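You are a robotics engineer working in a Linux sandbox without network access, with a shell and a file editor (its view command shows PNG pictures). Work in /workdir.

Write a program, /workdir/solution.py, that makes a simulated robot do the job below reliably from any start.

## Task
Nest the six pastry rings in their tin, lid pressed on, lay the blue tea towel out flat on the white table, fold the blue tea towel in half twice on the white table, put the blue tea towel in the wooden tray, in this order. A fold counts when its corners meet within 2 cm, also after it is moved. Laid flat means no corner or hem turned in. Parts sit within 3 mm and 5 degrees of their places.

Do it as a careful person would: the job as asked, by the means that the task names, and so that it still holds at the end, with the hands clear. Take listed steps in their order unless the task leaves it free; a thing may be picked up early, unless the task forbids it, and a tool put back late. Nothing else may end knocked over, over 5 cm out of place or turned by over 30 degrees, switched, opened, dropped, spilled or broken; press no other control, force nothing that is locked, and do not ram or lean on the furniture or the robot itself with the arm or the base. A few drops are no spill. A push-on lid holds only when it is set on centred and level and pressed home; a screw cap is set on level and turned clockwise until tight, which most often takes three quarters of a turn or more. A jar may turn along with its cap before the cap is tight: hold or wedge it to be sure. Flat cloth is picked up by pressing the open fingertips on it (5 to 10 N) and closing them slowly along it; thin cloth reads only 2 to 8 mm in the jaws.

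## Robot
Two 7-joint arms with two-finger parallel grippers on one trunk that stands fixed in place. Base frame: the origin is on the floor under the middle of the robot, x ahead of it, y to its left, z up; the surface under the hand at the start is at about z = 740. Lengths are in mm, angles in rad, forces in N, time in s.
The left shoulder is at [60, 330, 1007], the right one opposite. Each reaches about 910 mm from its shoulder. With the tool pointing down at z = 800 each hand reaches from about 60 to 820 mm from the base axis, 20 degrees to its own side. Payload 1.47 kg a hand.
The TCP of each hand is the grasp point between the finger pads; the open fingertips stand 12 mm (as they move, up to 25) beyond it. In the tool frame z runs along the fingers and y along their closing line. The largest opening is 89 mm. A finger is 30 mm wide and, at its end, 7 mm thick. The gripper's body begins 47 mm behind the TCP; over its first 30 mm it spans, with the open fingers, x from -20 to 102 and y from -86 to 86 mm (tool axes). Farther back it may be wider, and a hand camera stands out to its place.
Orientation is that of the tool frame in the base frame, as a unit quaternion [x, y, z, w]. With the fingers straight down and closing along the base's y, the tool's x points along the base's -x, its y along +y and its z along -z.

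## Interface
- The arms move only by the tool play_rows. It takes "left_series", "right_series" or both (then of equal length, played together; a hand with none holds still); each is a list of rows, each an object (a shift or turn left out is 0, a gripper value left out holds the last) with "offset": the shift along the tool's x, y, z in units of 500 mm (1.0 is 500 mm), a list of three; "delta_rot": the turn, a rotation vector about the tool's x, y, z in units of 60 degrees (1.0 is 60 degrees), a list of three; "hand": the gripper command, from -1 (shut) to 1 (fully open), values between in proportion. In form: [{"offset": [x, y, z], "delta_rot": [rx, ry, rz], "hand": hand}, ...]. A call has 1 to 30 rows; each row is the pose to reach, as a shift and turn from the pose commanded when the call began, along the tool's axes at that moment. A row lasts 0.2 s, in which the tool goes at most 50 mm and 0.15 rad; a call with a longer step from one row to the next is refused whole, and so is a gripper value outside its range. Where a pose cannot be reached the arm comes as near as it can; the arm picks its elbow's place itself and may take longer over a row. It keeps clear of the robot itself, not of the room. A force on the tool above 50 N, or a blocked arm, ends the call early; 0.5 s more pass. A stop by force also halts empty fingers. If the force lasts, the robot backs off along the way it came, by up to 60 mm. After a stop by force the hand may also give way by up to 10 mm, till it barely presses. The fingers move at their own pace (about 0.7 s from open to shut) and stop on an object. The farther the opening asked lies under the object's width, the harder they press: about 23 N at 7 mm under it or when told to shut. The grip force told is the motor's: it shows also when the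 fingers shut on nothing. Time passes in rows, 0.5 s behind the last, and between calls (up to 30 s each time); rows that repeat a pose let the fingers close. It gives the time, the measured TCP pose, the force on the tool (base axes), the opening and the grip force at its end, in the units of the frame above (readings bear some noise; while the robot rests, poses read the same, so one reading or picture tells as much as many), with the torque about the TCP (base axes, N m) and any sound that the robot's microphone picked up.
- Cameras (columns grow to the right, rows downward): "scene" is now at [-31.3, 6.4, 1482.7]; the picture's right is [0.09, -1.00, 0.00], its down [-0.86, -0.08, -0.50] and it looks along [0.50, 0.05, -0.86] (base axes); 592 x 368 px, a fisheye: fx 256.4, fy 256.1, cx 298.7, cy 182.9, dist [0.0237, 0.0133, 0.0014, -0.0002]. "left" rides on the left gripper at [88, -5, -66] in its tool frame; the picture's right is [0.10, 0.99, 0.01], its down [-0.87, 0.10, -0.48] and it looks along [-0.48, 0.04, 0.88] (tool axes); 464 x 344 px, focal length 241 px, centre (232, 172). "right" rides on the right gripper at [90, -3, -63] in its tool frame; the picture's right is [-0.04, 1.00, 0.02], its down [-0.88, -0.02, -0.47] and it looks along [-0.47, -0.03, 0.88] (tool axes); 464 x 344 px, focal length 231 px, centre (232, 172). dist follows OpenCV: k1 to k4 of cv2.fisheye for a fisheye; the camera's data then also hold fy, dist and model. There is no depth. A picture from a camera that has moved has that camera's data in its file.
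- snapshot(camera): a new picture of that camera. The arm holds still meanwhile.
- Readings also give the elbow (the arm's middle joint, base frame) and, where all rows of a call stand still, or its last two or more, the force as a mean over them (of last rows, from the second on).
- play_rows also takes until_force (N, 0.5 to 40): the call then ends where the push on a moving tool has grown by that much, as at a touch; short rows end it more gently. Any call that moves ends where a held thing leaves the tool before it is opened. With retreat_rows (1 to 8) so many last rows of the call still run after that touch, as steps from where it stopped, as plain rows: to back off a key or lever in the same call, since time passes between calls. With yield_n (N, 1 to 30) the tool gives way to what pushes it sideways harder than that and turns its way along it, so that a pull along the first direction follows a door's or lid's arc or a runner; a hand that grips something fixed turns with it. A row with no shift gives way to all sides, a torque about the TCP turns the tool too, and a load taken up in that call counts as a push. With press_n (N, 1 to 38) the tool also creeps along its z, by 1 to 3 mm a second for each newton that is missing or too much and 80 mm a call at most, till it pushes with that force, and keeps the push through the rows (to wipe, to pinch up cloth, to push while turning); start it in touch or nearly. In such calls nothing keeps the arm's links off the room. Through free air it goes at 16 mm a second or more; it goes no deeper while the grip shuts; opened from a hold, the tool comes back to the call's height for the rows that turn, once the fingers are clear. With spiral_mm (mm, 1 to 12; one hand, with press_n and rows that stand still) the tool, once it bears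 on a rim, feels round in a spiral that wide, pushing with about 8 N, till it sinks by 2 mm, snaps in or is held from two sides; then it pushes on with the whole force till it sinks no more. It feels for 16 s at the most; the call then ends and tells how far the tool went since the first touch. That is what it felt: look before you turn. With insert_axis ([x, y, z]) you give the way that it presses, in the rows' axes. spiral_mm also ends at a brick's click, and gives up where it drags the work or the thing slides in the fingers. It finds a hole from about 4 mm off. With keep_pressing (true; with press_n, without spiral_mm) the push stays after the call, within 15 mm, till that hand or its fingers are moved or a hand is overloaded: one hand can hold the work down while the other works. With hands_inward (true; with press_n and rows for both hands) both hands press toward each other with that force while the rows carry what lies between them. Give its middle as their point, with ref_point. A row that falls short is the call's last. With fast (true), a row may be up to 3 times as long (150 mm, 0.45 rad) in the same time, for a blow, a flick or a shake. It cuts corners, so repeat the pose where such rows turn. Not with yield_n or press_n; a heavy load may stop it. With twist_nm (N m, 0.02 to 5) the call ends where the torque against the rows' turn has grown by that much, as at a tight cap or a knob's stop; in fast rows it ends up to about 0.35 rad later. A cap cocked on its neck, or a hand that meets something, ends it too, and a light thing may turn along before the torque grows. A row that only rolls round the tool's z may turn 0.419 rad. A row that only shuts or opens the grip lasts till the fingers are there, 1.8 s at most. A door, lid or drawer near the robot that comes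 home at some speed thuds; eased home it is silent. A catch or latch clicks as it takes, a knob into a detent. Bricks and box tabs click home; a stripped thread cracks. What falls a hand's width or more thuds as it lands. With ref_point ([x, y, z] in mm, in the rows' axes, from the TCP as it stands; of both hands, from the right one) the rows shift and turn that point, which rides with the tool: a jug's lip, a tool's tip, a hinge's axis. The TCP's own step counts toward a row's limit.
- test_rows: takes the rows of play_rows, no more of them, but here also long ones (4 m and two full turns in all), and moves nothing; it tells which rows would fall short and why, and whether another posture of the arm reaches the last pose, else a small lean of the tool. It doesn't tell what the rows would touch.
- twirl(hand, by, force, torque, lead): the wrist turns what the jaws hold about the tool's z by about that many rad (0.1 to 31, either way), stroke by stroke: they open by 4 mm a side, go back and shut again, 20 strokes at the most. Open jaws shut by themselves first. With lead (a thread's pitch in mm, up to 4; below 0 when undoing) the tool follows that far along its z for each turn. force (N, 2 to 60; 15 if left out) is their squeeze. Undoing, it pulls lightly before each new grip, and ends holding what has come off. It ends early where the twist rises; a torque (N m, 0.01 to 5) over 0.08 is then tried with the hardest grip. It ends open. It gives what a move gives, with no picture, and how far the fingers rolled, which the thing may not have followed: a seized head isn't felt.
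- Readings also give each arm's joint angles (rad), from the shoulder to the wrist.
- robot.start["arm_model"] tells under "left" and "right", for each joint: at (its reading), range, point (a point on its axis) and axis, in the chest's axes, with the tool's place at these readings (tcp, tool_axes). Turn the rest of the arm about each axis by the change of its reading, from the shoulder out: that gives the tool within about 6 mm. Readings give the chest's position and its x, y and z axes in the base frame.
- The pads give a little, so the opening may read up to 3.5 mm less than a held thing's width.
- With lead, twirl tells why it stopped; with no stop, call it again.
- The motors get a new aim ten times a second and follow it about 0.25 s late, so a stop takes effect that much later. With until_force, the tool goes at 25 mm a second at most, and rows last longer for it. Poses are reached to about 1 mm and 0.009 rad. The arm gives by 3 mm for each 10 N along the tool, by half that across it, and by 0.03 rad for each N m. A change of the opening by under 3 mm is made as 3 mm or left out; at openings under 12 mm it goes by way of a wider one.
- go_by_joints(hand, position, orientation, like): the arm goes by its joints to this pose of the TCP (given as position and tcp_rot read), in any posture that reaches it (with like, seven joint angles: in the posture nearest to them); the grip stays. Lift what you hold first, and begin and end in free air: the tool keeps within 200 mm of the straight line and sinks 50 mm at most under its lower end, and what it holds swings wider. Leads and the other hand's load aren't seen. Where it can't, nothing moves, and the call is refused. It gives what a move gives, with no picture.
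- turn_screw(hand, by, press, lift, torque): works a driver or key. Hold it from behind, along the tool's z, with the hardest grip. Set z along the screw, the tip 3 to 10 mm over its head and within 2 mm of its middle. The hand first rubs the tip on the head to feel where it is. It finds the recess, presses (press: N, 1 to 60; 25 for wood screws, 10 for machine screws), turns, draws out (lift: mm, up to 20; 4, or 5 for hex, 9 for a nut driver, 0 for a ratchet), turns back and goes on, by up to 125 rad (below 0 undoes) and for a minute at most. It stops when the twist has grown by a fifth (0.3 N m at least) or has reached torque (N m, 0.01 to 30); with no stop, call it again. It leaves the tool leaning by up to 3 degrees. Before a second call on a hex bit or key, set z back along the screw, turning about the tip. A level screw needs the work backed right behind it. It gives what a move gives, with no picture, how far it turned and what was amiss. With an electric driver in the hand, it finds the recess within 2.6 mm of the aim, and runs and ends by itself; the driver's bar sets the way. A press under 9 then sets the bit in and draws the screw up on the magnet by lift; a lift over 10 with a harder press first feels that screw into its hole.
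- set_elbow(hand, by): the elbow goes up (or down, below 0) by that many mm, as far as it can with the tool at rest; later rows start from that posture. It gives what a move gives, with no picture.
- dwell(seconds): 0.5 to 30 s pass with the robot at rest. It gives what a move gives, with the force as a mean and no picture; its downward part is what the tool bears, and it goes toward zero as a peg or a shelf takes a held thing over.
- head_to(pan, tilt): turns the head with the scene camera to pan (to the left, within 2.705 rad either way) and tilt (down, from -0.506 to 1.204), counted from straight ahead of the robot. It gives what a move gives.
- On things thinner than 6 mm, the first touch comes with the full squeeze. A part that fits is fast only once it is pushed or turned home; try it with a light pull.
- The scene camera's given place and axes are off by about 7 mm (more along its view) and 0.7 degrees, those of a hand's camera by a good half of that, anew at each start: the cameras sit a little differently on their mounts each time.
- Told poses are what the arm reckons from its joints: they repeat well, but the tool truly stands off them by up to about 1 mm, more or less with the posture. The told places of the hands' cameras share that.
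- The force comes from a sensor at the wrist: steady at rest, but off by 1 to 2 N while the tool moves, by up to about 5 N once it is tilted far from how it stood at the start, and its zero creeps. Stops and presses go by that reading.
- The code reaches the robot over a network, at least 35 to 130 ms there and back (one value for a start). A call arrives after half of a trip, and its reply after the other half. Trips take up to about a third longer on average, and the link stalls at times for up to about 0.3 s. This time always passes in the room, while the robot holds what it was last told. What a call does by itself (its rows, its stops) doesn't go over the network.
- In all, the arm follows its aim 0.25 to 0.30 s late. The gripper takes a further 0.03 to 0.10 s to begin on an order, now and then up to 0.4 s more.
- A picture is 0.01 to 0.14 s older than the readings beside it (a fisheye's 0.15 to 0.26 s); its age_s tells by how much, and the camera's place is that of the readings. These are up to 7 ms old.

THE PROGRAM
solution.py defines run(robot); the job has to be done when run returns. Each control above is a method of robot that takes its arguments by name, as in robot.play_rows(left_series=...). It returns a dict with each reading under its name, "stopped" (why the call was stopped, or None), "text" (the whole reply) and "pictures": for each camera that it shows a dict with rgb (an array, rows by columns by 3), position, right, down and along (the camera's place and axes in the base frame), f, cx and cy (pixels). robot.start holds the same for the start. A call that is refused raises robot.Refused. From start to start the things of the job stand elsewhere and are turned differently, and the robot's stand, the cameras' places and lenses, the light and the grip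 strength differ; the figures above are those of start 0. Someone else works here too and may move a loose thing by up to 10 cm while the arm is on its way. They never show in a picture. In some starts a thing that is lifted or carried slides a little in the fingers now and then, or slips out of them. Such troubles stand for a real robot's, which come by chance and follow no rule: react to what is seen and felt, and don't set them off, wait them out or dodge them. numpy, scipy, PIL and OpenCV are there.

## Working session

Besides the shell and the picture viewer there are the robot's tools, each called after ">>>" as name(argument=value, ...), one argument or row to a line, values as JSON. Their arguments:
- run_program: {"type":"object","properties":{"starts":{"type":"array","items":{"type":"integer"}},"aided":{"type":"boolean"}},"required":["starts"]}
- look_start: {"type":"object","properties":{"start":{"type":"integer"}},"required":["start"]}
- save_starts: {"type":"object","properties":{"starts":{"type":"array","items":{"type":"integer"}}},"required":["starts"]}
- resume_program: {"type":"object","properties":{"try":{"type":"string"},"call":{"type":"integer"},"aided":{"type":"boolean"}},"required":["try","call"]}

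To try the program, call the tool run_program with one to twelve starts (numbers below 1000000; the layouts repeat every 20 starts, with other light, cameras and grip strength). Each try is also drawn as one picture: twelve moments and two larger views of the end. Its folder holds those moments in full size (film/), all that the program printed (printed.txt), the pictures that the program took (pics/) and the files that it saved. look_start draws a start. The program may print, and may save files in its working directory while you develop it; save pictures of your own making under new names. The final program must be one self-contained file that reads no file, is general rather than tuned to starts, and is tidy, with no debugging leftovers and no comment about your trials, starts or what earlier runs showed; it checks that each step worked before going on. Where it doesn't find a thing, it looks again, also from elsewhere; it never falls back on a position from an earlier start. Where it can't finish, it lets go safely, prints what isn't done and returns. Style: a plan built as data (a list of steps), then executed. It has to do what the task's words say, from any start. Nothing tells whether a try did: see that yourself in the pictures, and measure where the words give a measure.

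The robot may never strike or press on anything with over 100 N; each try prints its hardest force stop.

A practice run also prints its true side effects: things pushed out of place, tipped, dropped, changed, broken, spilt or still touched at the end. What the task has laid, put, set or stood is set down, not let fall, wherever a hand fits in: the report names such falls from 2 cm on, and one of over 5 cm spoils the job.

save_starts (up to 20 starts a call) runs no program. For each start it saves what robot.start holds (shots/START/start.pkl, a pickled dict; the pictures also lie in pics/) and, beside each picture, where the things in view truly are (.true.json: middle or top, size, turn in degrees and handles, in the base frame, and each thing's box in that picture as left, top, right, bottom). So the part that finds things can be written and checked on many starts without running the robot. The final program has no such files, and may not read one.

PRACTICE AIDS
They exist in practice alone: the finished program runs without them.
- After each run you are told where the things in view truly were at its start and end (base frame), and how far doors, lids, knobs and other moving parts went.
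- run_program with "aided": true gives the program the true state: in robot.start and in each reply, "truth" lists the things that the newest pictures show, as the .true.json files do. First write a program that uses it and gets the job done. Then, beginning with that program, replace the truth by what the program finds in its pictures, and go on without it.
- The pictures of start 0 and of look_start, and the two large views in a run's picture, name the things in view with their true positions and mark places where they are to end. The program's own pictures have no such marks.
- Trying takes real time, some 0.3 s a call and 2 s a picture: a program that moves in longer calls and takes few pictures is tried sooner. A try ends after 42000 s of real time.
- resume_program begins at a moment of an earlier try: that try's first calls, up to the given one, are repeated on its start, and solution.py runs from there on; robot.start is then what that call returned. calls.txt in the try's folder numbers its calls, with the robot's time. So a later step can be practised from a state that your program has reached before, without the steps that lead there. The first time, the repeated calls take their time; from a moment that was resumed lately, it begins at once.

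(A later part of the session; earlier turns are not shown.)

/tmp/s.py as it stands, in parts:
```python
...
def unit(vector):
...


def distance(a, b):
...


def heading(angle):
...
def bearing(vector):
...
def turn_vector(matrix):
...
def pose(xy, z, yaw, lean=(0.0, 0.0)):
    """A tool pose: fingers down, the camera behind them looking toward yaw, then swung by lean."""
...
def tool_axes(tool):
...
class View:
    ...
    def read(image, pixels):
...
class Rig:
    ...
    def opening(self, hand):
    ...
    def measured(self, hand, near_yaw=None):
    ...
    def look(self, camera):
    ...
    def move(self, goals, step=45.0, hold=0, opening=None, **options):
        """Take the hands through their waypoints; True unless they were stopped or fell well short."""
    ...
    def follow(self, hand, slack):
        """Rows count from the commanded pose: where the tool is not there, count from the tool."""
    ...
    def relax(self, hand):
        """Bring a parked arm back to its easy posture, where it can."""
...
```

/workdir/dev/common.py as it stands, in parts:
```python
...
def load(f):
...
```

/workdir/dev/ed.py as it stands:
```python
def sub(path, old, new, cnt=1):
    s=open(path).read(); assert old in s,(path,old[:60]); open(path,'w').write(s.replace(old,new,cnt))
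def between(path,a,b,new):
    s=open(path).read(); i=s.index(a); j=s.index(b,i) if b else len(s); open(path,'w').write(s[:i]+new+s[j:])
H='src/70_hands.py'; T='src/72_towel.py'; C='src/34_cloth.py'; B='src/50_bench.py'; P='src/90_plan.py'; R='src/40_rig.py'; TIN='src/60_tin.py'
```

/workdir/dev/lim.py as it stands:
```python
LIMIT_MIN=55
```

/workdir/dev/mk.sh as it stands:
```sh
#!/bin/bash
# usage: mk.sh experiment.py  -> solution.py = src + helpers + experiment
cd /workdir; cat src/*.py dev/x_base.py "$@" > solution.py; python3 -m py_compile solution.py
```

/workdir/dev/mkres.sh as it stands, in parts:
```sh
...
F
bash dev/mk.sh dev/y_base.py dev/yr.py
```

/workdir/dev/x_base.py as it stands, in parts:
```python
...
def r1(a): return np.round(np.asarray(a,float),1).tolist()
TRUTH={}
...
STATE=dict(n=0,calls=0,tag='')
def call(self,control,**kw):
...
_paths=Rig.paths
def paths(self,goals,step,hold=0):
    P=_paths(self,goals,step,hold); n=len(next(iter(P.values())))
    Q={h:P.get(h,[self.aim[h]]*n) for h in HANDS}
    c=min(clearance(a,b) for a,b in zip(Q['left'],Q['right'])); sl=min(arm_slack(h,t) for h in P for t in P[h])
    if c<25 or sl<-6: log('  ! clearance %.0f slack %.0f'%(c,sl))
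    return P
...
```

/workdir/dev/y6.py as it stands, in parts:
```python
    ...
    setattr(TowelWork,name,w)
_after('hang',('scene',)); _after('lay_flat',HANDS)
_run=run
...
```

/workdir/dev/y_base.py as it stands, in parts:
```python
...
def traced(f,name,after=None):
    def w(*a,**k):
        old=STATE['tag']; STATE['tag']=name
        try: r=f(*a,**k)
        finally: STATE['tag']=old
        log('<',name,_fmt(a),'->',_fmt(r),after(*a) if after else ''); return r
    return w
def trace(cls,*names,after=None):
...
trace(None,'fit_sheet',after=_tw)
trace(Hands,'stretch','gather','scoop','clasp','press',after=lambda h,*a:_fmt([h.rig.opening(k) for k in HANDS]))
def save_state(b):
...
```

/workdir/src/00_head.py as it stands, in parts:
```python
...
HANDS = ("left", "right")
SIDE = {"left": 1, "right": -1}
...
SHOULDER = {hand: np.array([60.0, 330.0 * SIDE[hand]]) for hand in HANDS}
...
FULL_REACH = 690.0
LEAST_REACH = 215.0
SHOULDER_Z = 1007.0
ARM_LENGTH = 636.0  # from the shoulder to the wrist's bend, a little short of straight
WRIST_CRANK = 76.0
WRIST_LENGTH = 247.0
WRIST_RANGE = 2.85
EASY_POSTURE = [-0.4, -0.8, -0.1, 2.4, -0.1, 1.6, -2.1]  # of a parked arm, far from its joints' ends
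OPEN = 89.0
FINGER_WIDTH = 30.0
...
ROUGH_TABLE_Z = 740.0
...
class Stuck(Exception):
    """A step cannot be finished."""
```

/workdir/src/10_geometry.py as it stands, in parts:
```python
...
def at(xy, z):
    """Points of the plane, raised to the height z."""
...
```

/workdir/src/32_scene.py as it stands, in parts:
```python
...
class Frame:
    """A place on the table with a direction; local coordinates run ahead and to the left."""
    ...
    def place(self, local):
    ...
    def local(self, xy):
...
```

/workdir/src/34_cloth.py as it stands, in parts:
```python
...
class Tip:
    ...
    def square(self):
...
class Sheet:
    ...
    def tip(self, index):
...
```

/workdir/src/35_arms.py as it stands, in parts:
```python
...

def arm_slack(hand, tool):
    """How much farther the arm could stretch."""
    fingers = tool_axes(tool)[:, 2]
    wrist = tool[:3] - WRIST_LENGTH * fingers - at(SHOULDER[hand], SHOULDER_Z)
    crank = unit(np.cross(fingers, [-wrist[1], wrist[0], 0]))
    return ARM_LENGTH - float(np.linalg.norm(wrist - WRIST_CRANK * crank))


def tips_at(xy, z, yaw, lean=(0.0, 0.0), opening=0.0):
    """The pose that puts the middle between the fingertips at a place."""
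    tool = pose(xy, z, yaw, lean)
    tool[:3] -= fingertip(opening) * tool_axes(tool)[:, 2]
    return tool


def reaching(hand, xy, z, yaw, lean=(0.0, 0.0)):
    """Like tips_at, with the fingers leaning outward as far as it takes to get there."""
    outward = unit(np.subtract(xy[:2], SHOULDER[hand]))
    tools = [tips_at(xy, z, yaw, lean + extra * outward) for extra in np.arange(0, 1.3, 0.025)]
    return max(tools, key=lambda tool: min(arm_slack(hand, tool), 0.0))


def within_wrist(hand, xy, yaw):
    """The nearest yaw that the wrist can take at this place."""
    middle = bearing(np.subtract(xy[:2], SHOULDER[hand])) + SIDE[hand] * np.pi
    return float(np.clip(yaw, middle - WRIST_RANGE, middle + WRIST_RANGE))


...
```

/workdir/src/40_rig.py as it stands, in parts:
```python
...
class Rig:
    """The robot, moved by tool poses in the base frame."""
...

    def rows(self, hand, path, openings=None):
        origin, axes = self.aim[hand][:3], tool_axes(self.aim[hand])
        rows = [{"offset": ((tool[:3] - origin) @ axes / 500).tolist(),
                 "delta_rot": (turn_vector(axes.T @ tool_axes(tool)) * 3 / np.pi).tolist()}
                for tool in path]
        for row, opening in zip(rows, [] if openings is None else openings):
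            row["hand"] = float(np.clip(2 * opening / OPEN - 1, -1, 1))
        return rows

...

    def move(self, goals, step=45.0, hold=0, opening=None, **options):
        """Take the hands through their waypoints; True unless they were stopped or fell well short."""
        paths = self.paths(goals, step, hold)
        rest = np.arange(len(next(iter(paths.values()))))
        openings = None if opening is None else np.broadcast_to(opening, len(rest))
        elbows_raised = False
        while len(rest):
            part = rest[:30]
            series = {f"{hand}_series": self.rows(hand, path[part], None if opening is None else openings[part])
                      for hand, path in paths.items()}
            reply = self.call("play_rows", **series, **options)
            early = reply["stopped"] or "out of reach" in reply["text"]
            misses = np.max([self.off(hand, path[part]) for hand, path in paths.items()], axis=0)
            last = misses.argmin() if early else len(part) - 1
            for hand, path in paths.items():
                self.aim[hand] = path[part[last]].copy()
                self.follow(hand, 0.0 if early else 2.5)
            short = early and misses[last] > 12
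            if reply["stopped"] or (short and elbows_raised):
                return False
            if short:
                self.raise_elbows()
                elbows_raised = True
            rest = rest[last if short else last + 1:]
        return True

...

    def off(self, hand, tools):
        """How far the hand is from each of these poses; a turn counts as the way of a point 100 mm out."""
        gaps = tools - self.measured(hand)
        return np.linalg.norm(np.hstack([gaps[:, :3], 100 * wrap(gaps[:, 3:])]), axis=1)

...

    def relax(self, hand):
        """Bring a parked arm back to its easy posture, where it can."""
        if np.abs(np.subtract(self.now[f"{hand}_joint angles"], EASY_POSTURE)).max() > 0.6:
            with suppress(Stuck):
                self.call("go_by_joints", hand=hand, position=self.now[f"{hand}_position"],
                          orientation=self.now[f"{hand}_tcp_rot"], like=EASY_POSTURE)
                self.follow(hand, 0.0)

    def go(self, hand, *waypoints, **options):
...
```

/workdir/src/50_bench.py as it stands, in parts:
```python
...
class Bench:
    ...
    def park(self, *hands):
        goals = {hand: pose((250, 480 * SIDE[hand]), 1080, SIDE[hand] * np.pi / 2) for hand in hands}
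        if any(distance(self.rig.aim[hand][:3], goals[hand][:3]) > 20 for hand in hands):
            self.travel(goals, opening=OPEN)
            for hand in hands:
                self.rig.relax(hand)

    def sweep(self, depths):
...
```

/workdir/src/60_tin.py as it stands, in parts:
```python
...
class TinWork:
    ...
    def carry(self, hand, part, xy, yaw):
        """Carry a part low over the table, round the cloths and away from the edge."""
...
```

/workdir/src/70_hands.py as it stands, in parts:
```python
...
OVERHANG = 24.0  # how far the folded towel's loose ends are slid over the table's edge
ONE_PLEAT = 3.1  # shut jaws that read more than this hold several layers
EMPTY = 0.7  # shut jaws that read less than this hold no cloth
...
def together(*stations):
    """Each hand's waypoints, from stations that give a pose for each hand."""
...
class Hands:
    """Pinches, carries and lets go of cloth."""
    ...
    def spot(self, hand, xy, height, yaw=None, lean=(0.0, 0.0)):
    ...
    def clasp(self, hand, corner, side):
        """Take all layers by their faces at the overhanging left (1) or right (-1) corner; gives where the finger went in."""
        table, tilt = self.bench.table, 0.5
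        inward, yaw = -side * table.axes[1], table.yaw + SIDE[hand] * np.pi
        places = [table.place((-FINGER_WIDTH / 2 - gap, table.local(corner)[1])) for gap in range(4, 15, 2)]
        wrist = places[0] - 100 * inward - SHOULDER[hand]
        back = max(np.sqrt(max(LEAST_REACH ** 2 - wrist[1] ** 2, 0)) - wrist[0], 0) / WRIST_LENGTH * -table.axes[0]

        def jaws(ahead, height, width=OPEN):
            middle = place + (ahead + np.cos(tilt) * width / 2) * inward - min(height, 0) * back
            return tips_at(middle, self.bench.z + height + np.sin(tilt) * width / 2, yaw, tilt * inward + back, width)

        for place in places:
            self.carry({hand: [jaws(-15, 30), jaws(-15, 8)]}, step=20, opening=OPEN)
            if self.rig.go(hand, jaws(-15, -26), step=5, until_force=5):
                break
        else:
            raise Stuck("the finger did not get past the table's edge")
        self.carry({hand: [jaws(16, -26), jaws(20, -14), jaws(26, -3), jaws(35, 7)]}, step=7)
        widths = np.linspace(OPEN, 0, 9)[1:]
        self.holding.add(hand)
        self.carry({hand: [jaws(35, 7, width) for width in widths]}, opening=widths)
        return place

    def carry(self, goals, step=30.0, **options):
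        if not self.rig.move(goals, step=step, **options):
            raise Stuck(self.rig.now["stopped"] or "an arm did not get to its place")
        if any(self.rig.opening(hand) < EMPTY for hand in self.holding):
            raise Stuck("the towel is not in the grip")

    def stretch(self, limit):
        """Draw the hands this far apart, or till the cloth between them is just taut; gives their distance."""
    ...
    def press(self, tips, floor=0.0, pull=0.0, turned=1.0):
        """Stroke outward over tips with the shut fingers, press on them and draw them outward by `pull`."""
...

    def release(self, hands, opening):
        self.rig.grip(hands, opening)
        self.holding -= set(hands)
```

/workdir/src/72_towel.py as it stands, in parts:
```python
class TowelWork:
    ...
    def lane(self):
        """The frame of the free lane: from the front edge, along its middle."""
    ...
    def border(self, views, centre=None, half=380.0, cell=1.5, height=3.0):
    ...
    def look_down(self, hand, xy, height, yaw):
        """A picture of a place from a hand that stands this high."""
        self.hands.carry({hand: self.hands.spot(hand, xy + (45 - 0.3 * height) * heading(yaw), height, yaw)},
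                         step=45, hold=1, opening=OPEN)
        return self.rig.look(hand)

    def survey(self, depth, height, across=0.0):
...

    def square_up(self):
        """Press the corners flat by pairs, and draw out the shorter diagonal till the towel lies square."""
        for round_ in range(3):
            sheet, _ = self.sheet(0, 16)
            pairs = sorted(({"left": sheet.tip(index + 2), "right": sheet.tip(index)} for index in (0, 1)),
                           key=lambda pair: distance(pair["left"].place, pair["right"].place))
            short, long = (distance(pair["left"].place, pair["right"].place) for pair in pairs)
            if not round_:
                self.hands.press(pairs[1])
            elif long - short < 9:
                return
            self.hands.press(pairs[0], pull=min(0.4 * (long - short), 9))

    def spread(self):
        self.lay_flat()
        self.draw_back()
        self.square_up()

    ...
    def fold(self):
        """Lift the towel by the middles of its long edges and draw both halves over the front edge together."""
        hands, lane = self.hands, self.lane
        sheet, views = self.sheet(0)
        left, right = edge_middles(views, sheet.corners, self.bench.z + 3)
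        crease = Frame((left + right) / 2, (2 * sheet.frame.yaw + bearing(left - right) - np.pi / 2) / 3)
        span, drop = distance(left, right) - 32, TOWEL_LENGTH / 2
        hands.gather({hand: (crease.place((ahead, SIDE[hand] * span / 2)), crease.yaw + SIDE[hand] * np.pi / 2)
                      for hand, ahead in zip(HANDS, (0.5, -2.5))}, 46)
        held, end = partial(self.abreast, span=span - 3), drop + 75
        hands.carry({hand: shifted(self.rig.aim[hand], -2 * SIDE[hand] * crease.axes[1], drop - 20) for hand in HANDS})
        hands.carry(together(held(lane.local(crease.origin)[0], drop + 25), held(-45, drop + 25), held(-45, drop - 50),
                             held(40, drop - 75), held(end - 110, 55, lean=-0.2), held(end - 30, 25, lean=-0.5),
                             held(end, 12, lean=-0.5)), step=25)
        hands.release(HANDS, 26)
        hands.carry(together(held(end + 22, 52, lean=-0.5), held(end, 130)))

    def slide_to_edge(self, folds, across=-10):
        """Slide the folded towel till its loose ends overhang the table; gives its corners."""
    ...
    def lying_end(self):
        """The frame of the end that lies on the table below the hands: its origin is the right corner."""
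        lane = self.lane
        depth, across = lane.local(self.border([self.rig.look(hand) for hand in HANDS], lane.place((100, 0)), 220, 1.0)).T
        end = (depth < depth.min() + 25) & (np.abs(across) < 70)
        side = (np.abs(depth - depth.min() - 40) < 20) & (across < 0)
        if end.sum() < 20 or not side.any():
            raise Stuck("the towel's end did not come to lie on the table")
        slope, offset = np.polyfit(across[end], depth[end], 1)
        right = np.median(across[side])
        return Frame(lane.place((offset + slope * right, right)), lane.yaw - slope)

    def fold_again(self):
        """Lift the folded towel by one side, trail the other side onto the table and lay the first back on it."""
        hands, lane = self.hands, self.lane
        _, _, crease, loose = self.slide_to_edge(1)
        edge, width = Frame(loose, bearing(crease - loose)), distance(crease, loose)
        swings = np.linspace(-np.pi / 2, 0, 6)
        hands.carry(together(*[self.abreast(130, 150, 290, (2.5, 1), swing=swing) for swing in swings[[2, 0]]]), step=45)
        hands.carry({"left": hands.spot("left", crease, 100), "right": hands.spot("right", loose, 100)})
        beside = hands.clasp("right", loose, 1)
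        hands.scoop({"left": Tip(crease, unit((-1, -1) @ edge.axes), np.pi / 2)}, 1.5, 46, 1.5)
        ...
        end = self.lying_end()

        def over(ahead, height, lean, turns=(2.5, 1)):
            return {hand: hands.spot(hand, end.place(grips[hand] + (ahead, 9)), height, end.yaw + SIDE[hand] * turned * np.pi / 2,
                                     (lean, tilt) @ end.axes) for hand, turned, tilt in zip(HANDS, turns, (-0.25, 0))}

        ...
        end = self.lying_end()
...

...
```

View /workdir/view/a.png

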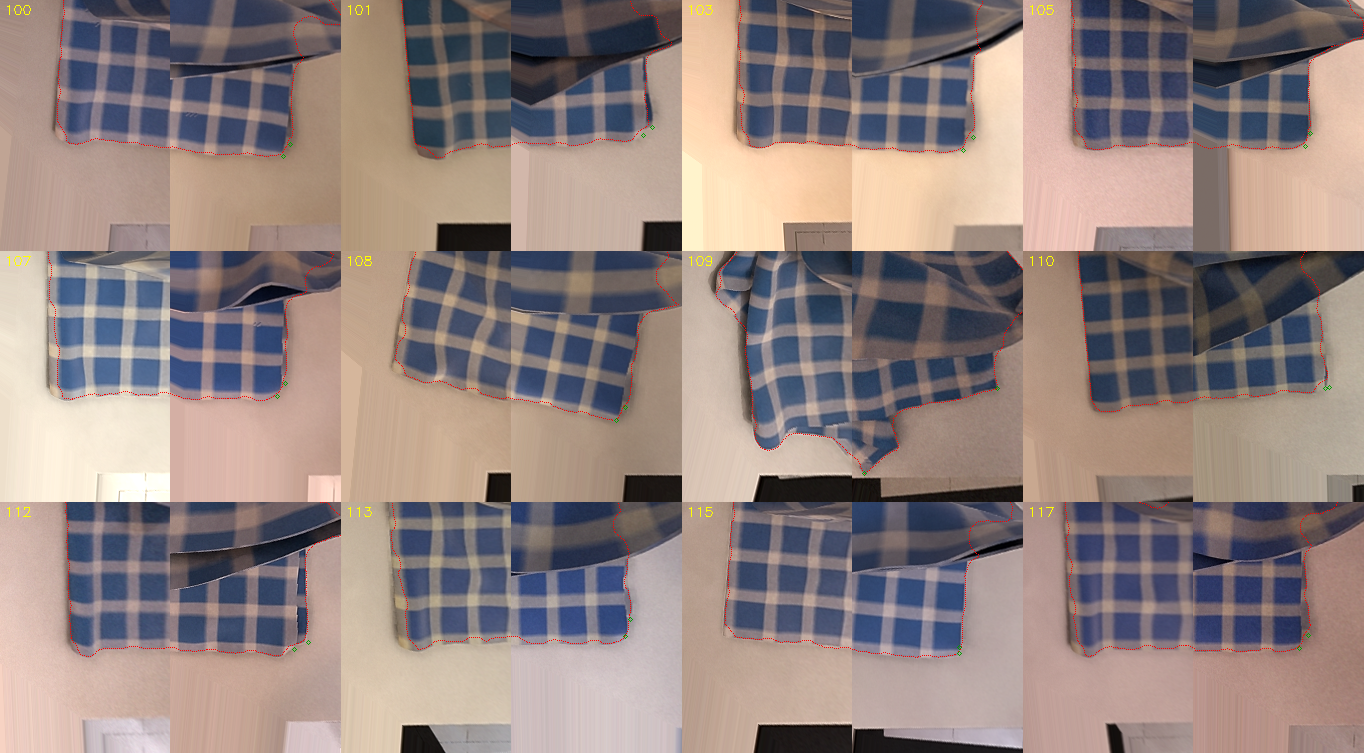

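```bash
cd /workdir && python3 - <<'E'
exec(open('dev/ed.py').read())
A='src/35_arms.py'; HD='src/00_head.py'
sub(HD,'LEAST_REACH = 215.0\n','LEAST_REACH = 215.0  # from either shoulder to a wrist\n')
sub(HD,"EASY_POSTURE = [-0.4, -0.8, -0.1, 2.4, -0.1, 1.6, -2.1]  # of a parked arm, far from its joints' ends\n","")
between(A,'def arm_slack','def tips_at','''def wrist_from(hand, tool):
    """Where the tool's wrist is, from this hand's shoulder."""
    return tool[:3] - WRIST_LENGTH * tool_axes(tool)[:, 2] - at(SHOULDER[hand], SHOULDER_Z)


def arm_slack(hand, tool):
    """How much farther the arm could stretch."""
    wrist = wrist_from(hand, tool)
    crank = unit(np.cross(tool_axes(tool)[:, 2], [-wrist[1], wrist[0], 0]))
    return ARM_LENGTH - float(np.linalg.norm(wrist - WRIST_CRANK * crank))


def shoulder_room(tool):
    return min(np.linalg.norm(wrist_from(hand, tool)) for hand in HANDS) - LEAST_REACH


''')
between(A,'def reaching','def within_wrist','''def reaching(hand, xy, z, yaw, lean=(0.0, 0.0)):
    """Like tips_at, with the fingers leaning outward, or back from the shoulders, as far as it takes to get there."""
    cramped = shoulder_room(tips_at(xy, z, yaw, lean)) < 0
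    way = heading(np.pi) if cramped else unit(np.subtract(xy[:2], SHOULDER[hand]))
    tools = [tips_at(xy, z, yaw, lean + extra * way) for extra in np.arange(0, 1.3, 0.025)]
    return max(tools, key=lambda tool: min(shoulder_room(tool) if cramped else arm_slack(hand, tool), 0.0))


''')
between(R,'    def rows(','    def paths','''    def rows(self, hand, path, opening):
        """Rows for these poses; the opening is one for all of them, or a run that ends with the last."""
        origin, axes = self.aim[hand][:3], tool_axes(self.aim[hand])
        rows = [{"offset": ((tool[:3] - origin) @ axes / 500).tolist(),
                 "delta_rot": (turn_vector(axes.T @ tool_axes(tool)) * 3 / np.pi).tolist()}
                for tool in path]
        if opening is not None:
            for row, width in zip(rows, np.pad(np.atleast_1d(opening), (len(rows), 0), "edge")[-len(rows):]):
                row["hand"] = float(np.clip(2 * width / OPEN - 1, -1, 1))
        return rows

''')
between(R,'    def move(','    def off(','''    def move(self, goals, step=45.0, hold=0, opening=None, **options):
        """Take the hands through their waypoints; True unless they were stopped or fell well short."""
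        paths, relaxed = self.paths(goals, step, hold), False
        for _ in range(12):
            series = {f"{hand}_series": self.rows(hand, path, opening)[:30] for hand, path in paths.items()}
            reply = self.call("play_rows", **series, **options)
            early = reply["stopped"] or "out of reach" in reply["text"]
            misses = np.max([self.off(hand, path[:30]) for hand, path in paths.items()], axis=0)
            last = misses.argmin() if early else len(misses) - 1
            for hand, path in paths.items():
                self.aim[hand] = path[last].copy()
                self.follow(hand, 0.0 if early else 2.5)
            short = early and misses[last] > 12
            if reply["stopped"] or (short and relaxed):
                break
            if short:
                self.relax(HANDS, 0.0)
                relaxed = True
            rest = {hand: path[last if short else last + 1:] for hand, path in paths.items()}
            if not any(map(len, rest.values())):
                return True
            paths = self.paths(rest, step)
        return False

''')
between(R,'    def relax(','    def go(','''    def relax(self, hands, drift=60.0):
        """Unwind arms that are free to swing, and raise elbows that have drifted aside."""
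        for hand in hands:
            joints, tool = self.now[f"{hand}_joint angles"], self.measured(hand)
            free = self.opening(hand) > OPEN / 2 and tool[2] > ROUGH_TABLE_Z + 100
            if free and (abs(joints[2]) > 0.45 or abs(joints[4]) > 1.0):
                outward = SIDE[hand] * bearing(wrist_from(hand, tool))
                easy = [-outward, -0.4, 0.0, joints[3], 0.0, 1.3, float(SIDE[hand] * tool[3] - outward - np.pi)]
                with suppress(Stuck):
                    self.call("go_by_joints", hand=hand, position=self.now[f"{hand}_position"],
                              orientation=self.now[f"{hand}_tcp_rot"], like=easy)
                    self.follow(hand, 0.0)
        self.raise_elbows(hands, drift)

    def raise_elbows(self, hands, drift=60.0):
        """Elbows that have sunk to a side get in the way of the trunk and of the other arm."""
        for hand in hands:
            aside = heading(bearing(wrist_from(hand, self.aim[hand])) + np.pi / 2)
            if abs((self.now[f"{hand}_elbow"][:2] - SHOULDER[hand]) @ aside) > drift:
                with suppress(Stuck):
                    self.call("set_elbow", hand=hand, by=200)

''')
sub(H,'''            raise Stuck("the towel is not in the grip")
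''','''            raise Stuck("the towel is not in the grip")
        self.rig.raise_elbows(goals)
''')
sub(H,'''        wrist = places[0] - 100 * inward - SHOULDER[hand]
        back = max(np.sqrt(max(LEAST_REACH ** 2 - wrist[1] ** 2, 0)) - wrist[0], 0) / WRIST_LENGTH * -table.axes[0]
''','''        leans = [self.spot(hand, places[0] + ahead * inward, 15, yaw, tilt * inward)[4:] for ahead in (20, 75)]
        back = min(0, *np.dot(leans, table.axes[0])) * table.axes[0]
''')
sub(H,'''    def release(self''','''    def bend_down(self, corners):
        """Push both overhanging corners down, which takes out an upward curl."""
        table = self.bench.table

        def pads(height):
            return {hand: self.spot(hand, table.place((min(depth + 3, -14), across + 7 * SIDE[hand])), height,
                                    table.yaw + SIDE[hand] * np.pi / 2) for hand, (depth, across) in zip(HANDS, table.local(corners))}

        self.carry(together(pads(70), pads(25)), opening=0)
        self.rig.move(pads(-BEND), step=5, hold=2, until_force=5)
        self.carry(pads(70))

    def release(self''')
sub(H,"ONE_PLEAT = 3.1","BEND = 16.0\nONE_PLEAT = 3.1")
sub(T,'''step=45, hold=1, opening=OPEN)
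        return [self.rig.look(hand) for hand in HANDS]''','''step=45, hold=1, opening=OPEN)
        self.rig.relax(HANDS)
        return [self.rig.look(hand) for hand in HANDS]''')
sub(B,'''            for hand in hands:
                self.rig.relax(hand)
''','''            self.rig.relax(hands)
''')
between(T,'    def square_up','    def spread','''    def square_up(self):
        """Press the corners flat by pairs, and draw out the shorter diagonal till the towel lies square."""
        for round_ in range(3):
            sheet, _ = self.sheet(0, 16)
            skew = distance(*sheet.corners[::2]) - distance(*sheet.corners[1::2]) - FOLD_SKEW
            short, long = ({"left": sheet.tip(index + 2), "right": sheet.tip(index)} for index in (int(skew > 0), int(skew <= 0)))
            if not round_:
                self.hands.press(long)
            elif abs(skew) < 5:
                return
            self.hands.press(short, pull=min(2 + 0.45 * abs(skew), 10))

''')
sub(H,"BEND = 16.0","FOLD_SKEW = 4.0  # of the flat towel's diagonals: it gives the outer layer its longer way round the second fold\nBEND = 16.0")
sub(T,"zip(HANDS, (0.5, -2.5))","zip(HANDS, (-1.5, 3))")
between(T,"        depth, across = lane.local(self.border([self.rig.look(hand) for hand in HANDS], lane.place((100","    def fold_again",'''        border = self.border([self.rig.look(hand) for hand in HANDS], lane.place((100, 0)), 220, 1.0)
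        depth, across = lane.local(border).T
        end = (depth < depth.min() + 50) & (np.abs(across) < 70)
        if end.sum() < 50:
            raise Stuck("the towel's end did not come to lie on the table")
        slope, offset = np.polyfit(across[end], depth[end], 1)
        edge = Frame(lane.place((offset, 0)), lane.yaw - slope)
        ahead, aside = edge.local(border).T
        side = (np.abs(ahead - 35) < 20) & (aside < 0)
        if not side.any():
            raise Stuck("the towel's end does not lie open")
        return Frame(edge.place((0, np.median(aside[side]))), edge.yaw)

''')
sub(T,"(ahead, 9)","(ahead + 1, 6)")
sub(T,'''        _, _, crease, loose = self.slide_to_edge(1)
''','''        corners = self.slide_to_edge(1)
        hands.bend_down(corners[[3, 0]])
        crease, loose = corners[2:]
''')
sub('dev/x_base.py',"    return r\nRig.call=call","""    if 'left_position' in r and any(th['name']=='blue tea towel' for th in r.get('truth') or []):
        print(repr((STATE['calls'],STATE['tag'],TRUTH['blue tea towel']['own_corners'],TRUTH['blue tea towel']['top_z'],[r1(r[h+'_position'])+[r[h+'_gripper_width']] for h in HANDS])),file=CLOG,flush=True)
    return r
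CLOG=open('corners.txt','w')
Rig.call=call""")
sub('dev/y_base.py',"'clasp','press',","'clasp','press','slide','bend_down',")
E
grep -n "relax\|raise_elbows\|reaching(" src/*.py | grep -v "def "; cat src/60_tin.py | sed -n 1,256p
```

```text
src/40_rig.py:77:        paths, relaxed = self.paths(goals, step, hold), False
src/40_rig.py:88:            if reply["stopped"] or (short and relaxed):
src/40_rig.py:91:                self.relax(HANDS, 0.0)
src/40_rig.py:92:                relaxed = True
src/40_rig.py:123:        self.raise_elbows(hands, drift)
src/50_bench.py:31:            self.rig.relax(hands)
src/50_bench.py:38:                self.rig.move({hand: reaching(hand, self.table.place((depth, middle + 175 * SIDE[hand])),
src/50_bench.py:111:        self.travel({"right": reaching("right", stand, self.z + 230, yaw)}, hold=1, opening=OPEN)
src/60_tin.py:35:            bench.travel({hand: reaching(hand, part.centre + 0.7 * AHEAD * heading(yaw), bench.z + 90, yaw)}, opening=OPEN)
src/70_hands.py:30:        return reaching(hand, xy, self.bench.z + height, yaw, lean)
src/70_hands.py:106:        self.rig.raise_elbows(goals)
src/72_towel.py:43:        self.rig.relax(HANDS)
# ---------------------------------------------------------------- the rings and the lid

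GRIP_DEPTH = 9.0
CARRY = 45.0  # a carried part's lower edge, over the table
AHEAD = 50.0  # the TCP stands this far beyond a part that its camera looks at
TIN_YAW = np.pi / 2
CENTRED = 1.6


class TinWork:
    """Nests the rings and closes the tin. The left hand does it; the right one hands over far parts."""

    def __init__(self, bench):
        self.bench, self.rig = bench, bench.rig
        self.tin = None
        self.handled = None  # the part that was last picked up
        self.hollow = np.zeros(2)  # the innermost ring's centre, from the tin's

    def grip_yaw(self, hand, part):
        """The yaw at which the fingers, and the camera's view, are freest of the part's neighbours."""
        half = grip_radius(part.radius)
        fingers = [(x, side * (half + y)) for x in (-15, 0, 15) for y in (2, 10, 22) for side in (1, -1)]
        yaws = np.array(yaw_choices(hand, part.centre, self.rig.aim[hand][3], np.pi / 12))
        room = self.bench.room([Frame(part.centre, yaw).place(fingers + [(-half - 30, 0)]) for yaw in yaws], part)
        room = np.minimum(room, 12)
        return yaws[np.argmax(room.min(axis=1) + room.mean(axis=1) - np.abs(yaws - self.rig.aim[hand][3]))]

    def inspect(self, part):
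        """Look at a part from close by: the part as it is now, and the hand that stands over it."""
        bench = self.bench
        for _ in range(3):
            hand = hand_for(part)
            yaw = TIN_YAW if part.radius == TIN_RADIUS else self.grip_yaw(hand, part)
            bench.park(OTHER[hand])
            bench.travel({hand: reaching(hand, part.centre + 0.7 * AHEAD * heading(yaw), bench.z + 90, yaw)}, opening=OPEN)
            expected = part
            seen = spot_parts(self.rig.look(hand), Grid.around(expected.centre, 150, 0.7), bench.z)
            part = min(seen, key=lambda other: distance(other.centre, expected.centre), default=None)
            bench.parts = distinct(seen + [old for old in bench.parts if distance(old.centre, expected.centre) > 55])
            if part is None or distance(part.centre, expected.centre) > 40:
                break
            if distance(part.centre, expected.centre) < 8 and part.radius == expected.radius and part in bench.parts:
                return part, hand
        return None, None

    def locate(self, radius):
        """The part with this radius, and the hand over it; the table is searched again if it has gone."""
        bench = self.bench
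        for depths in (None, *SWEEPS):
            if depths:
                bench.park(*HANDS)
                views = bench.sweep(depths)
                bench.note(views)
                missing = all(part.radius != radius or part.score < 0.8 for part in bench.parts)
                if missing and self.handled and self.handled.radius == radius:
                    self.stand_up(self.handled, views["left"] + views["right"])
            tried = []
            for _ in range(4):
                likely = [part for part in bench.parts if abs(part.radius - radius) < 5
                          and (part.radius == LID_RADIUS) == (radius == LID_RADIUS)
                          and all(distance(part.centre, place) > 15 for place in tried)]
                if likely:
                    best = max(likely, key=lambda part: part.score - 0.15 * abs(part.radius - radius))
                    tried.append(best.centre)
                    part, hand = self.inspect(best)
                    if part and part.radius == radius:
                        return part, hand
        raise Stuck("a part was not found")

    def holding(self, hand, radius):
        return -4.5 < self.rig.opening(hand) - 2 * grip_radius(radius) < 2.5

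    def grip_pose(self, radius, xy, lift, yaw):
        """The pose that holds a part with its lower edge this far over the table."""
        top = KNOB_TOP if radius == LID_RADIUS else RING_HEIGHT
        return tips_at(xy, self.bench.z + lift + top - GRIP_DEPTH, yaw, opening=2 * grip_radius(radius))

    def pick(self, hand, part, grip, gap=13.0):
        rig, width, self.handled = self.rig, 2 * grip_radius(part.radius), part
        rig.go(hand, shifted(grip, z=60), shifted(grip, z=GRIP_DEPTH + 16), step=25, opening=width + gap)
        if not rig.go(hand, grip, step=5, until_force=6):
            raise Stuck("the fingers met something beside a part")
        rig.grip([hand], width - 8)
        if not self.holding(hand, part.radius):
            rig.grip([hand], width + 13)
        rig.go(hand, shifted(grip, z=CARRY), step=20)
        if not self.holding(hand, part.radius):
            raise Stuck("a part was not in the grip")

    def carry(self, hand, part, xy, yaw):
        """Carry a part low over the table, round the cloths and away from the edge."""
        bench, start, goal = self.bench, self.rig.aim[hand], self.grip_pose(part.radius, xy, CARRY, yaw)
        bends = Grid.around((start + goal) / 2, 180, 30).xy.reshape(-1, 2)
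        ways = np.concatenate([np.linspace(start[:2], bends, 15), np.linspace(bends, goal[:2], 15)])
        gaps = bench.grid.sample(ndimage.distance_transform_edt(~bench.cloth) * bench.grid.cell, ways)
        crowded = np.maximum(part.radius + 25 - np.minimum(gaps, bench.table.local(ways)[..., 0]), 0).sum(axis=0)
        bend = (start + goal) / 2
        bend[:2] = bends[np.argmin(crowded + np.linalg.norm(np.diff(ways, axis=0), axis=-1).sum(axis=0))]
        arrived = self.rig.go(hand, bend, goal, step=30, hold=1)
        part.centre = self.rig.position(hand)[:2]
        if not (arrived and self.holding(hand, part.radius)):
            raise Stuck("a part did not arrive in the grip")

    def set_down(self, hand, part):
        self.carry(hand, part, self.bench.bare_spot(part.centre), SIDE[hand] * np.pi / 2)
        self.land(hand, part)

    def land(self, hand, part):
        self.rig.shift([hand], z=-CARRY - 1, step=4, until_force=3)
        self.rig.grip([hand], 2 * grip_radius(part.radius) + 13)
        self.rig.shift([hand], z=60)

    def stand_up(self, ring, views):
        """If a ring lies on its side near where it was lost, take it with leaning fingers and swing it upright."""
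        bench = self.bench
        for half, cell in ((160, 2.5), (8, 1.0)):
            places = Grid.around(ring.centre, half, cell).xy.reshape(-1, 2)
            free = (bench.room(places) > ring.radius - 5) & (bench.table.local(places)[:, 0] > 5)
            ring, axis = find_toppled(views, places[free], bench.z, ring.radius)
        if ring.score < 0.22:
            return
        hand, width = hand_for(ring), 2 * ring.radius
        yaw = min(yaw_choices(hand, ring.centre, axis),
                  key=lambda yaw: abs(distance(ring.centre - 100 * heading(yaw), SHOULDER[hand]) - 430))
        grip = tips_at(ring.centre - 2 * heading(yaw), bench.z + max(ring.radius - 8, 8), yaw, 0.38 * heading(yaw), width)
        bench.park(OTHER[hand])
        bench.travel({hand: shifted(grip, z=70)}, opening=OPEN)
        self.pick(hand, ring, grip, 24)
        ring.centre, yaw = bench.bare_spot(ring.centre), SIDE[hand] * np.pi / 2
        bench.travel({hand: tips_at(ring.centre, bench.z + CARRY + 13, yaw, -heading(yaw), width)}, step=25)
        self.land(hand, ring)
        bench.parts.append(ring)

    def fetch(self, radius):
        """Bring a part over the tin in the left hand."""
        self.tin = self.tin or self.locate(TIN_RADIUS)[0]
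        part, hand = self.locate(radius)
        self.pick(hand, part, self.grip_pose(radius, part.centre, 0, self.rig.aim[hand][3]))
        if hand == "right":
            self.set_down(hand, part)
            return self.fetch(radius)
        self.carry(hand, part, self.tin.centre + AHEAD * heading(TIN_YAW), TIN_YAW)
        centre, score = trace_tin(self.rig.look(hand), self.tin.centre, self.bench.z, 4.0)
        if score < 0.33:
            self.set_down(hand, part)
            raise Stuck("the tin was no longer in its place")
        self.tin.centre = centre
        return part

    def lower_into_tin(self, part, entry, seat, lift, slack):
        """Let a part in at one place and down to another; if it jams, put it back on the table."""
        rig = self.rig
        over, inside, down = (self.grip_pose(part.radius, xy, height, TIN_YAW) for xy, height in
                              ((entry, TIN_HEIGHT + 5), (entry, max(lift, RING_HEIGHT - 2)), (seat, lift)))
        rig.go("left", shifted(over, z=3), step=25)
        rig.follow("left", 0.0)
        rig.go("left", over, inside, down, step=3, until_force=4)
        if not self.holding("left", part.radius):
            raise Stuck("a part left the grip over the tin")
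        if rig.position("left")[2] > down[2] + slack:
            rig.go("left", shifted(over, z=3), step=20)
            self.set_down("left", part)
            raise Stuck("a part did not go into its place")
        self.bench.parts.remove(part)

    def look_at_tin(self):
        place = self.tin.centre + AHEAD * heading(TIN_YAW)
        self.rig.go("left", shifted(self.rig.aim["left"], z=20), pose(place, self.bench.z + 95, TIN_YAW), step=30, hold=1)
        return self.rig.look("left")

    def measure_nested(self, radius):
        """Whether this ring is the innermost one on the tin's floor; notes where it stands."""
        view = self.look_at_tin()
        self.tin.centre, _ = trace_tin(view, self.tin.centre, self.bench.z, 5.0)
        traces = {size: trace_nested(view, self.tin.centre, size, self.bench.z + TIN_FLOOR)
                  for size in RING_RADII if 0 <= size - radius < 5}
        centre, score = traces[radius]
        nested = score >= max(0.17, *(other for _, other in traces.values()))
        if nested:
            self.hollow = centre - self.tin.centre
        return nested

    def centre_ring(self, radius, overshoot):
        """Dip a corner of the shut fingers into the innermost ring and push it to the middle."""
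        tilt, depth, ahead = 0.75, 3.0, heading(TIN_YAW)
        section = Frame(np.zeros(2), TIN_YAW).place(rectangle((2 * depth, 2 * FINGER_THICKNESS)))
        push = -unit(self.hollow)
        reach = overshoot + min(np.sqrt((corner @ push) ** 2 + (radius - WALL) ** 2 - corner @ corner) - corner @ push
                                for corner in section)

        def corner_at(offset, z):
            middle = self.tin.centre + offset + FINGER_WIDTH / 2 * np.cos(tilt) * -ahead
            top = self.bench.z + TIN_FLOOR + RING_HEIGHT
            return tips_at(middle, top + z + FINGER_WIDTH / 2 * np.sin(tilt), TIN_YAW, -tilt * ahead)

        self.rig.go("left", corner_at(self.hollow, 25), corner_at(self.hollow, 8), opening=0)
        self.rig.follow("left", 0.0)
        self.rig.go("left", corner_at(self.hollow, -depth), corner_at(reach * push, -depth), step=2, until_force=4)
        self.rig.go("left", corner_at((reach - 1) * push, 25), step=15)

    def nest(self, radius):
        if self.tin is None:
            self.tin, _ = self.locate(TIN_RADIUS)
            nested = self.measure_nested(radius)
        else:
            nested = False
        if not nested:
            ring = self.fetch(radius)
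            entry = self.tin.centre + self.hollow
            seat = entry - self.hollow * min(1.0, 1.0 / (np.linalg.norm(self.hollow) + 1e-9))
            fits = np.hypot(radius + 6 + FINGER_THICKNESS, FINGER_WIDTH / 2) < TIN_RADIUS - WALL
            tips = 1.0 + (TIN_FLOOR + RING_HEIGHT if fits else TIN_HEIGHT)
            self.lower_into_tin(ring, entry, seat, tips + GRIP_DEPTH - RING_HEIGHT, 8.0)
            self.rig.grip(["left"], 2 * radius + 5)
        for overshoot in (0.6, 1.1, 1.6, 1.0):
            if not self.measure_nested(radius):
                raise Stuck("the ring does not stand in the tin")
            if np.linalg.norm(self.hollow) < CENTRED:
                return
            self.centre_ring(radius, overshoot)
        raise Stuck("the ring stays off centre")

    def close(self):
        rig, lid = self.rig, self.fetch(LID_RADIUS)
        self.lower_into_tin(lid, self.tin.centre, self.tin.centre, LID_SEAT, 4.0)
        for force in (14, 22, 30, 38, 38):
            rig.shift(["left"], hold=7, press_n=force)
            if "snap" in rig.now["text"]:
                break
        else:
            rig.shift(["left"], z=20, step=10)
            self.bench.parts.append(lid)
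            self.set_down("left", lid)
            raise Stuck("the lid did not snap on")
        self.bench.tin = self.tin
        rig.grip(["left"], 45)
        rig.shift(["left"], z=60)

    def let_go(self):
        """Set down what a hand still holds, and forget where the tin stood."""
        self.tin = None
        for hand in HANDS:
            if self.rig.now[f"{hand}_grasp_force"] > 5 and self.rig.opening(hand) > 10:
                self.rig.shift([hand], z=40)
                self.set_down(hand, Part(self.rig.position(hand)[:2], self.rig.opening(hand) / 2, 0.0))


def hand_for(part):
    near = distance(part.centre, SHOULDER["left"]) < EASY_REACH or part.centre[1] > 0
    return "left" if near or part.radius == TIN_RADIUS else "right"


def grip_radius(radius):
    return KNOB_RADIUS if radius == LID_RADIUS else radius
```

```bash
cd /workdir && cat > dev/y7.py <<'E'
_bd=Hands.bend_down
def bd(self,c):
    global BEND
    for BEND in (8.,13.,18.): _bd(self,c)
Hands.bend_down=bd
E
sed -i "s/^_after('hang',('scene',)); //" dev/y6.py
bash dev/mk.sh dev/y_base.py dev/lim.py dev/y6.py dev/y7.py && python3 - <<'E'
exec(open('/workdir/dev/common.py').read())
print(reaching('right',(215,-300),840,-np.pi,np.array([0,0.5])), reaching('right',(800,-100),840,-np.pi))
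class F:
    start=pickle.load(open('/workdir/shots/0/start.pkl','rb')); Refused=KeyError
    def play_rows(s,**k): print({a:(len(v),v[-1]) if 'series' in a else v for a,v in k.items()}); return dict(s.start,stopped=None,text='')
    def go_by_joints(s,**k): print(json.dumps(k)); return s.start
    def set_elbow(s,**k): print(k); return s.start
r=Rig(F()); print(r.go('left',pose((300,300),900,1),step=5,opening=40)); r.relax(HANDS)
print(r.move({'left':[r.aim['left']]*3},opening=np.array([40,20,0.])))
E
```

```text
[ 2.17322101e+02 -3.11610507e+02  8.61172756e+02 -3.14159265e+00
 -1.00000000e-01  5.00000000e-01] [ 7.93709480e+02 -1.01955162e+02  8.63347126e+02 -3.14159265e+00
  2.62607973e-01  8.16213970e-02]
{'left_series': (30, {'offset': [0.11204651162790695, 0.05009302325581396, 0.2669302325581395], 'delta_rot': [0.0, 0.0, -0.6662299943381664], 'hand': -0.101123595505618})}
{'left_series': (30, {'offset': [0.11204651162790698, 0.050093023255813905, 0.2669302325581393], 'delta_rot': [0.0, 0.0, -0.6662299943381667], 'hand': -0.101123595505618})}
{'left_series': (30, {'offset': [0.11204651162790696, 0.05009302325581395, 0.2669302325581393], 'delta_rot': [0.0, 0.0, -0.6662299943381667], 'hand': -0.101123595505618})}
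{'left_series': (30, {'offset': [0.11204651162790698, 0.050093023255813905, 0.2669302325581393], 'delta_rot': [0.0, 0.0, -0.6662299943381667], 'hand': -0.101123595505618})}
{'left_series': (30, {'offset': [0.11204651162790696, 0.05009302325581395, 0.2669302325581393], 'delta_rot': [0.0, 0.0, -0.6662299943381667], 'hand': -0.101123595505618})}
{'left_series': (30, {'offset': [0.11204651162790698, 0.050093023255813905, 0.2669302325581393], 'delta_rot': [0.0, 0.0, -0.6662299943381667], 'hand': -0.101123595505618})}
{'left_series': (30, {'offset': [0.11204651162790696, 0.05009302325581395, 0.2669302325581393], 'delta_rot': [0.0, 0.0, -0.6662299943381667], 'hand': -0.101123595505618})}
{'left_series': (30, {'offset': [0.11204651162790698, 0.050093023255813905, 0.2669302325581393], 'delta_rot': [0.0, 0.0, -0.6662299943381667], 'hand': -0.101123595505618})}
{'left_series': (30, {'offset': [0.11204651162790696, 0.05009302325581395, 0.2669302325581393], 'delta_rot': [0.0, 0.0, -0.6662299943381667], 'hand': -0.101123595505618})}
{'left_series': (30, {'offset': [0.11204651162790698, 0.050093023255813905, 0.2669302325581393], 'delta_rot': [0.0, 0.0, -0.6662299943381667], 'hand': -0.101123595505618})}
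{'left_series': (30, {'offset': [0.11204651162790696, 0.05009302325581395, 0.2669302325581393], 'delta_rot': [0.0, 0.0, -0.6662299943381667], 'hand': -0.101123595505618})}
{'left_series': (30, {'offset': [0.11204651162790698, 0.050093023255813905, 0.2669302325581393], 'delta_rot': [0.0, 0.0, -0.6662299943381667], 'hand': -0.101123595505618})}
False
{"hand": "left", "position": [380.3, 264.1, 1091.3], "orientation": [0.0, 1.0, 0.0, 0.0], "like": [0.20291307612751083, -0.4, 0.0, 2.121, 0.0, 1.3, -2.938679577462282]}
{'hand': 'left', 'by': 200}
{'left_series': (3, {'offset': [0.0, 0.0, 0.0], 'delta_rot': [0.0, 0.0, 0.0], 'hand': -1.0})}
True
```

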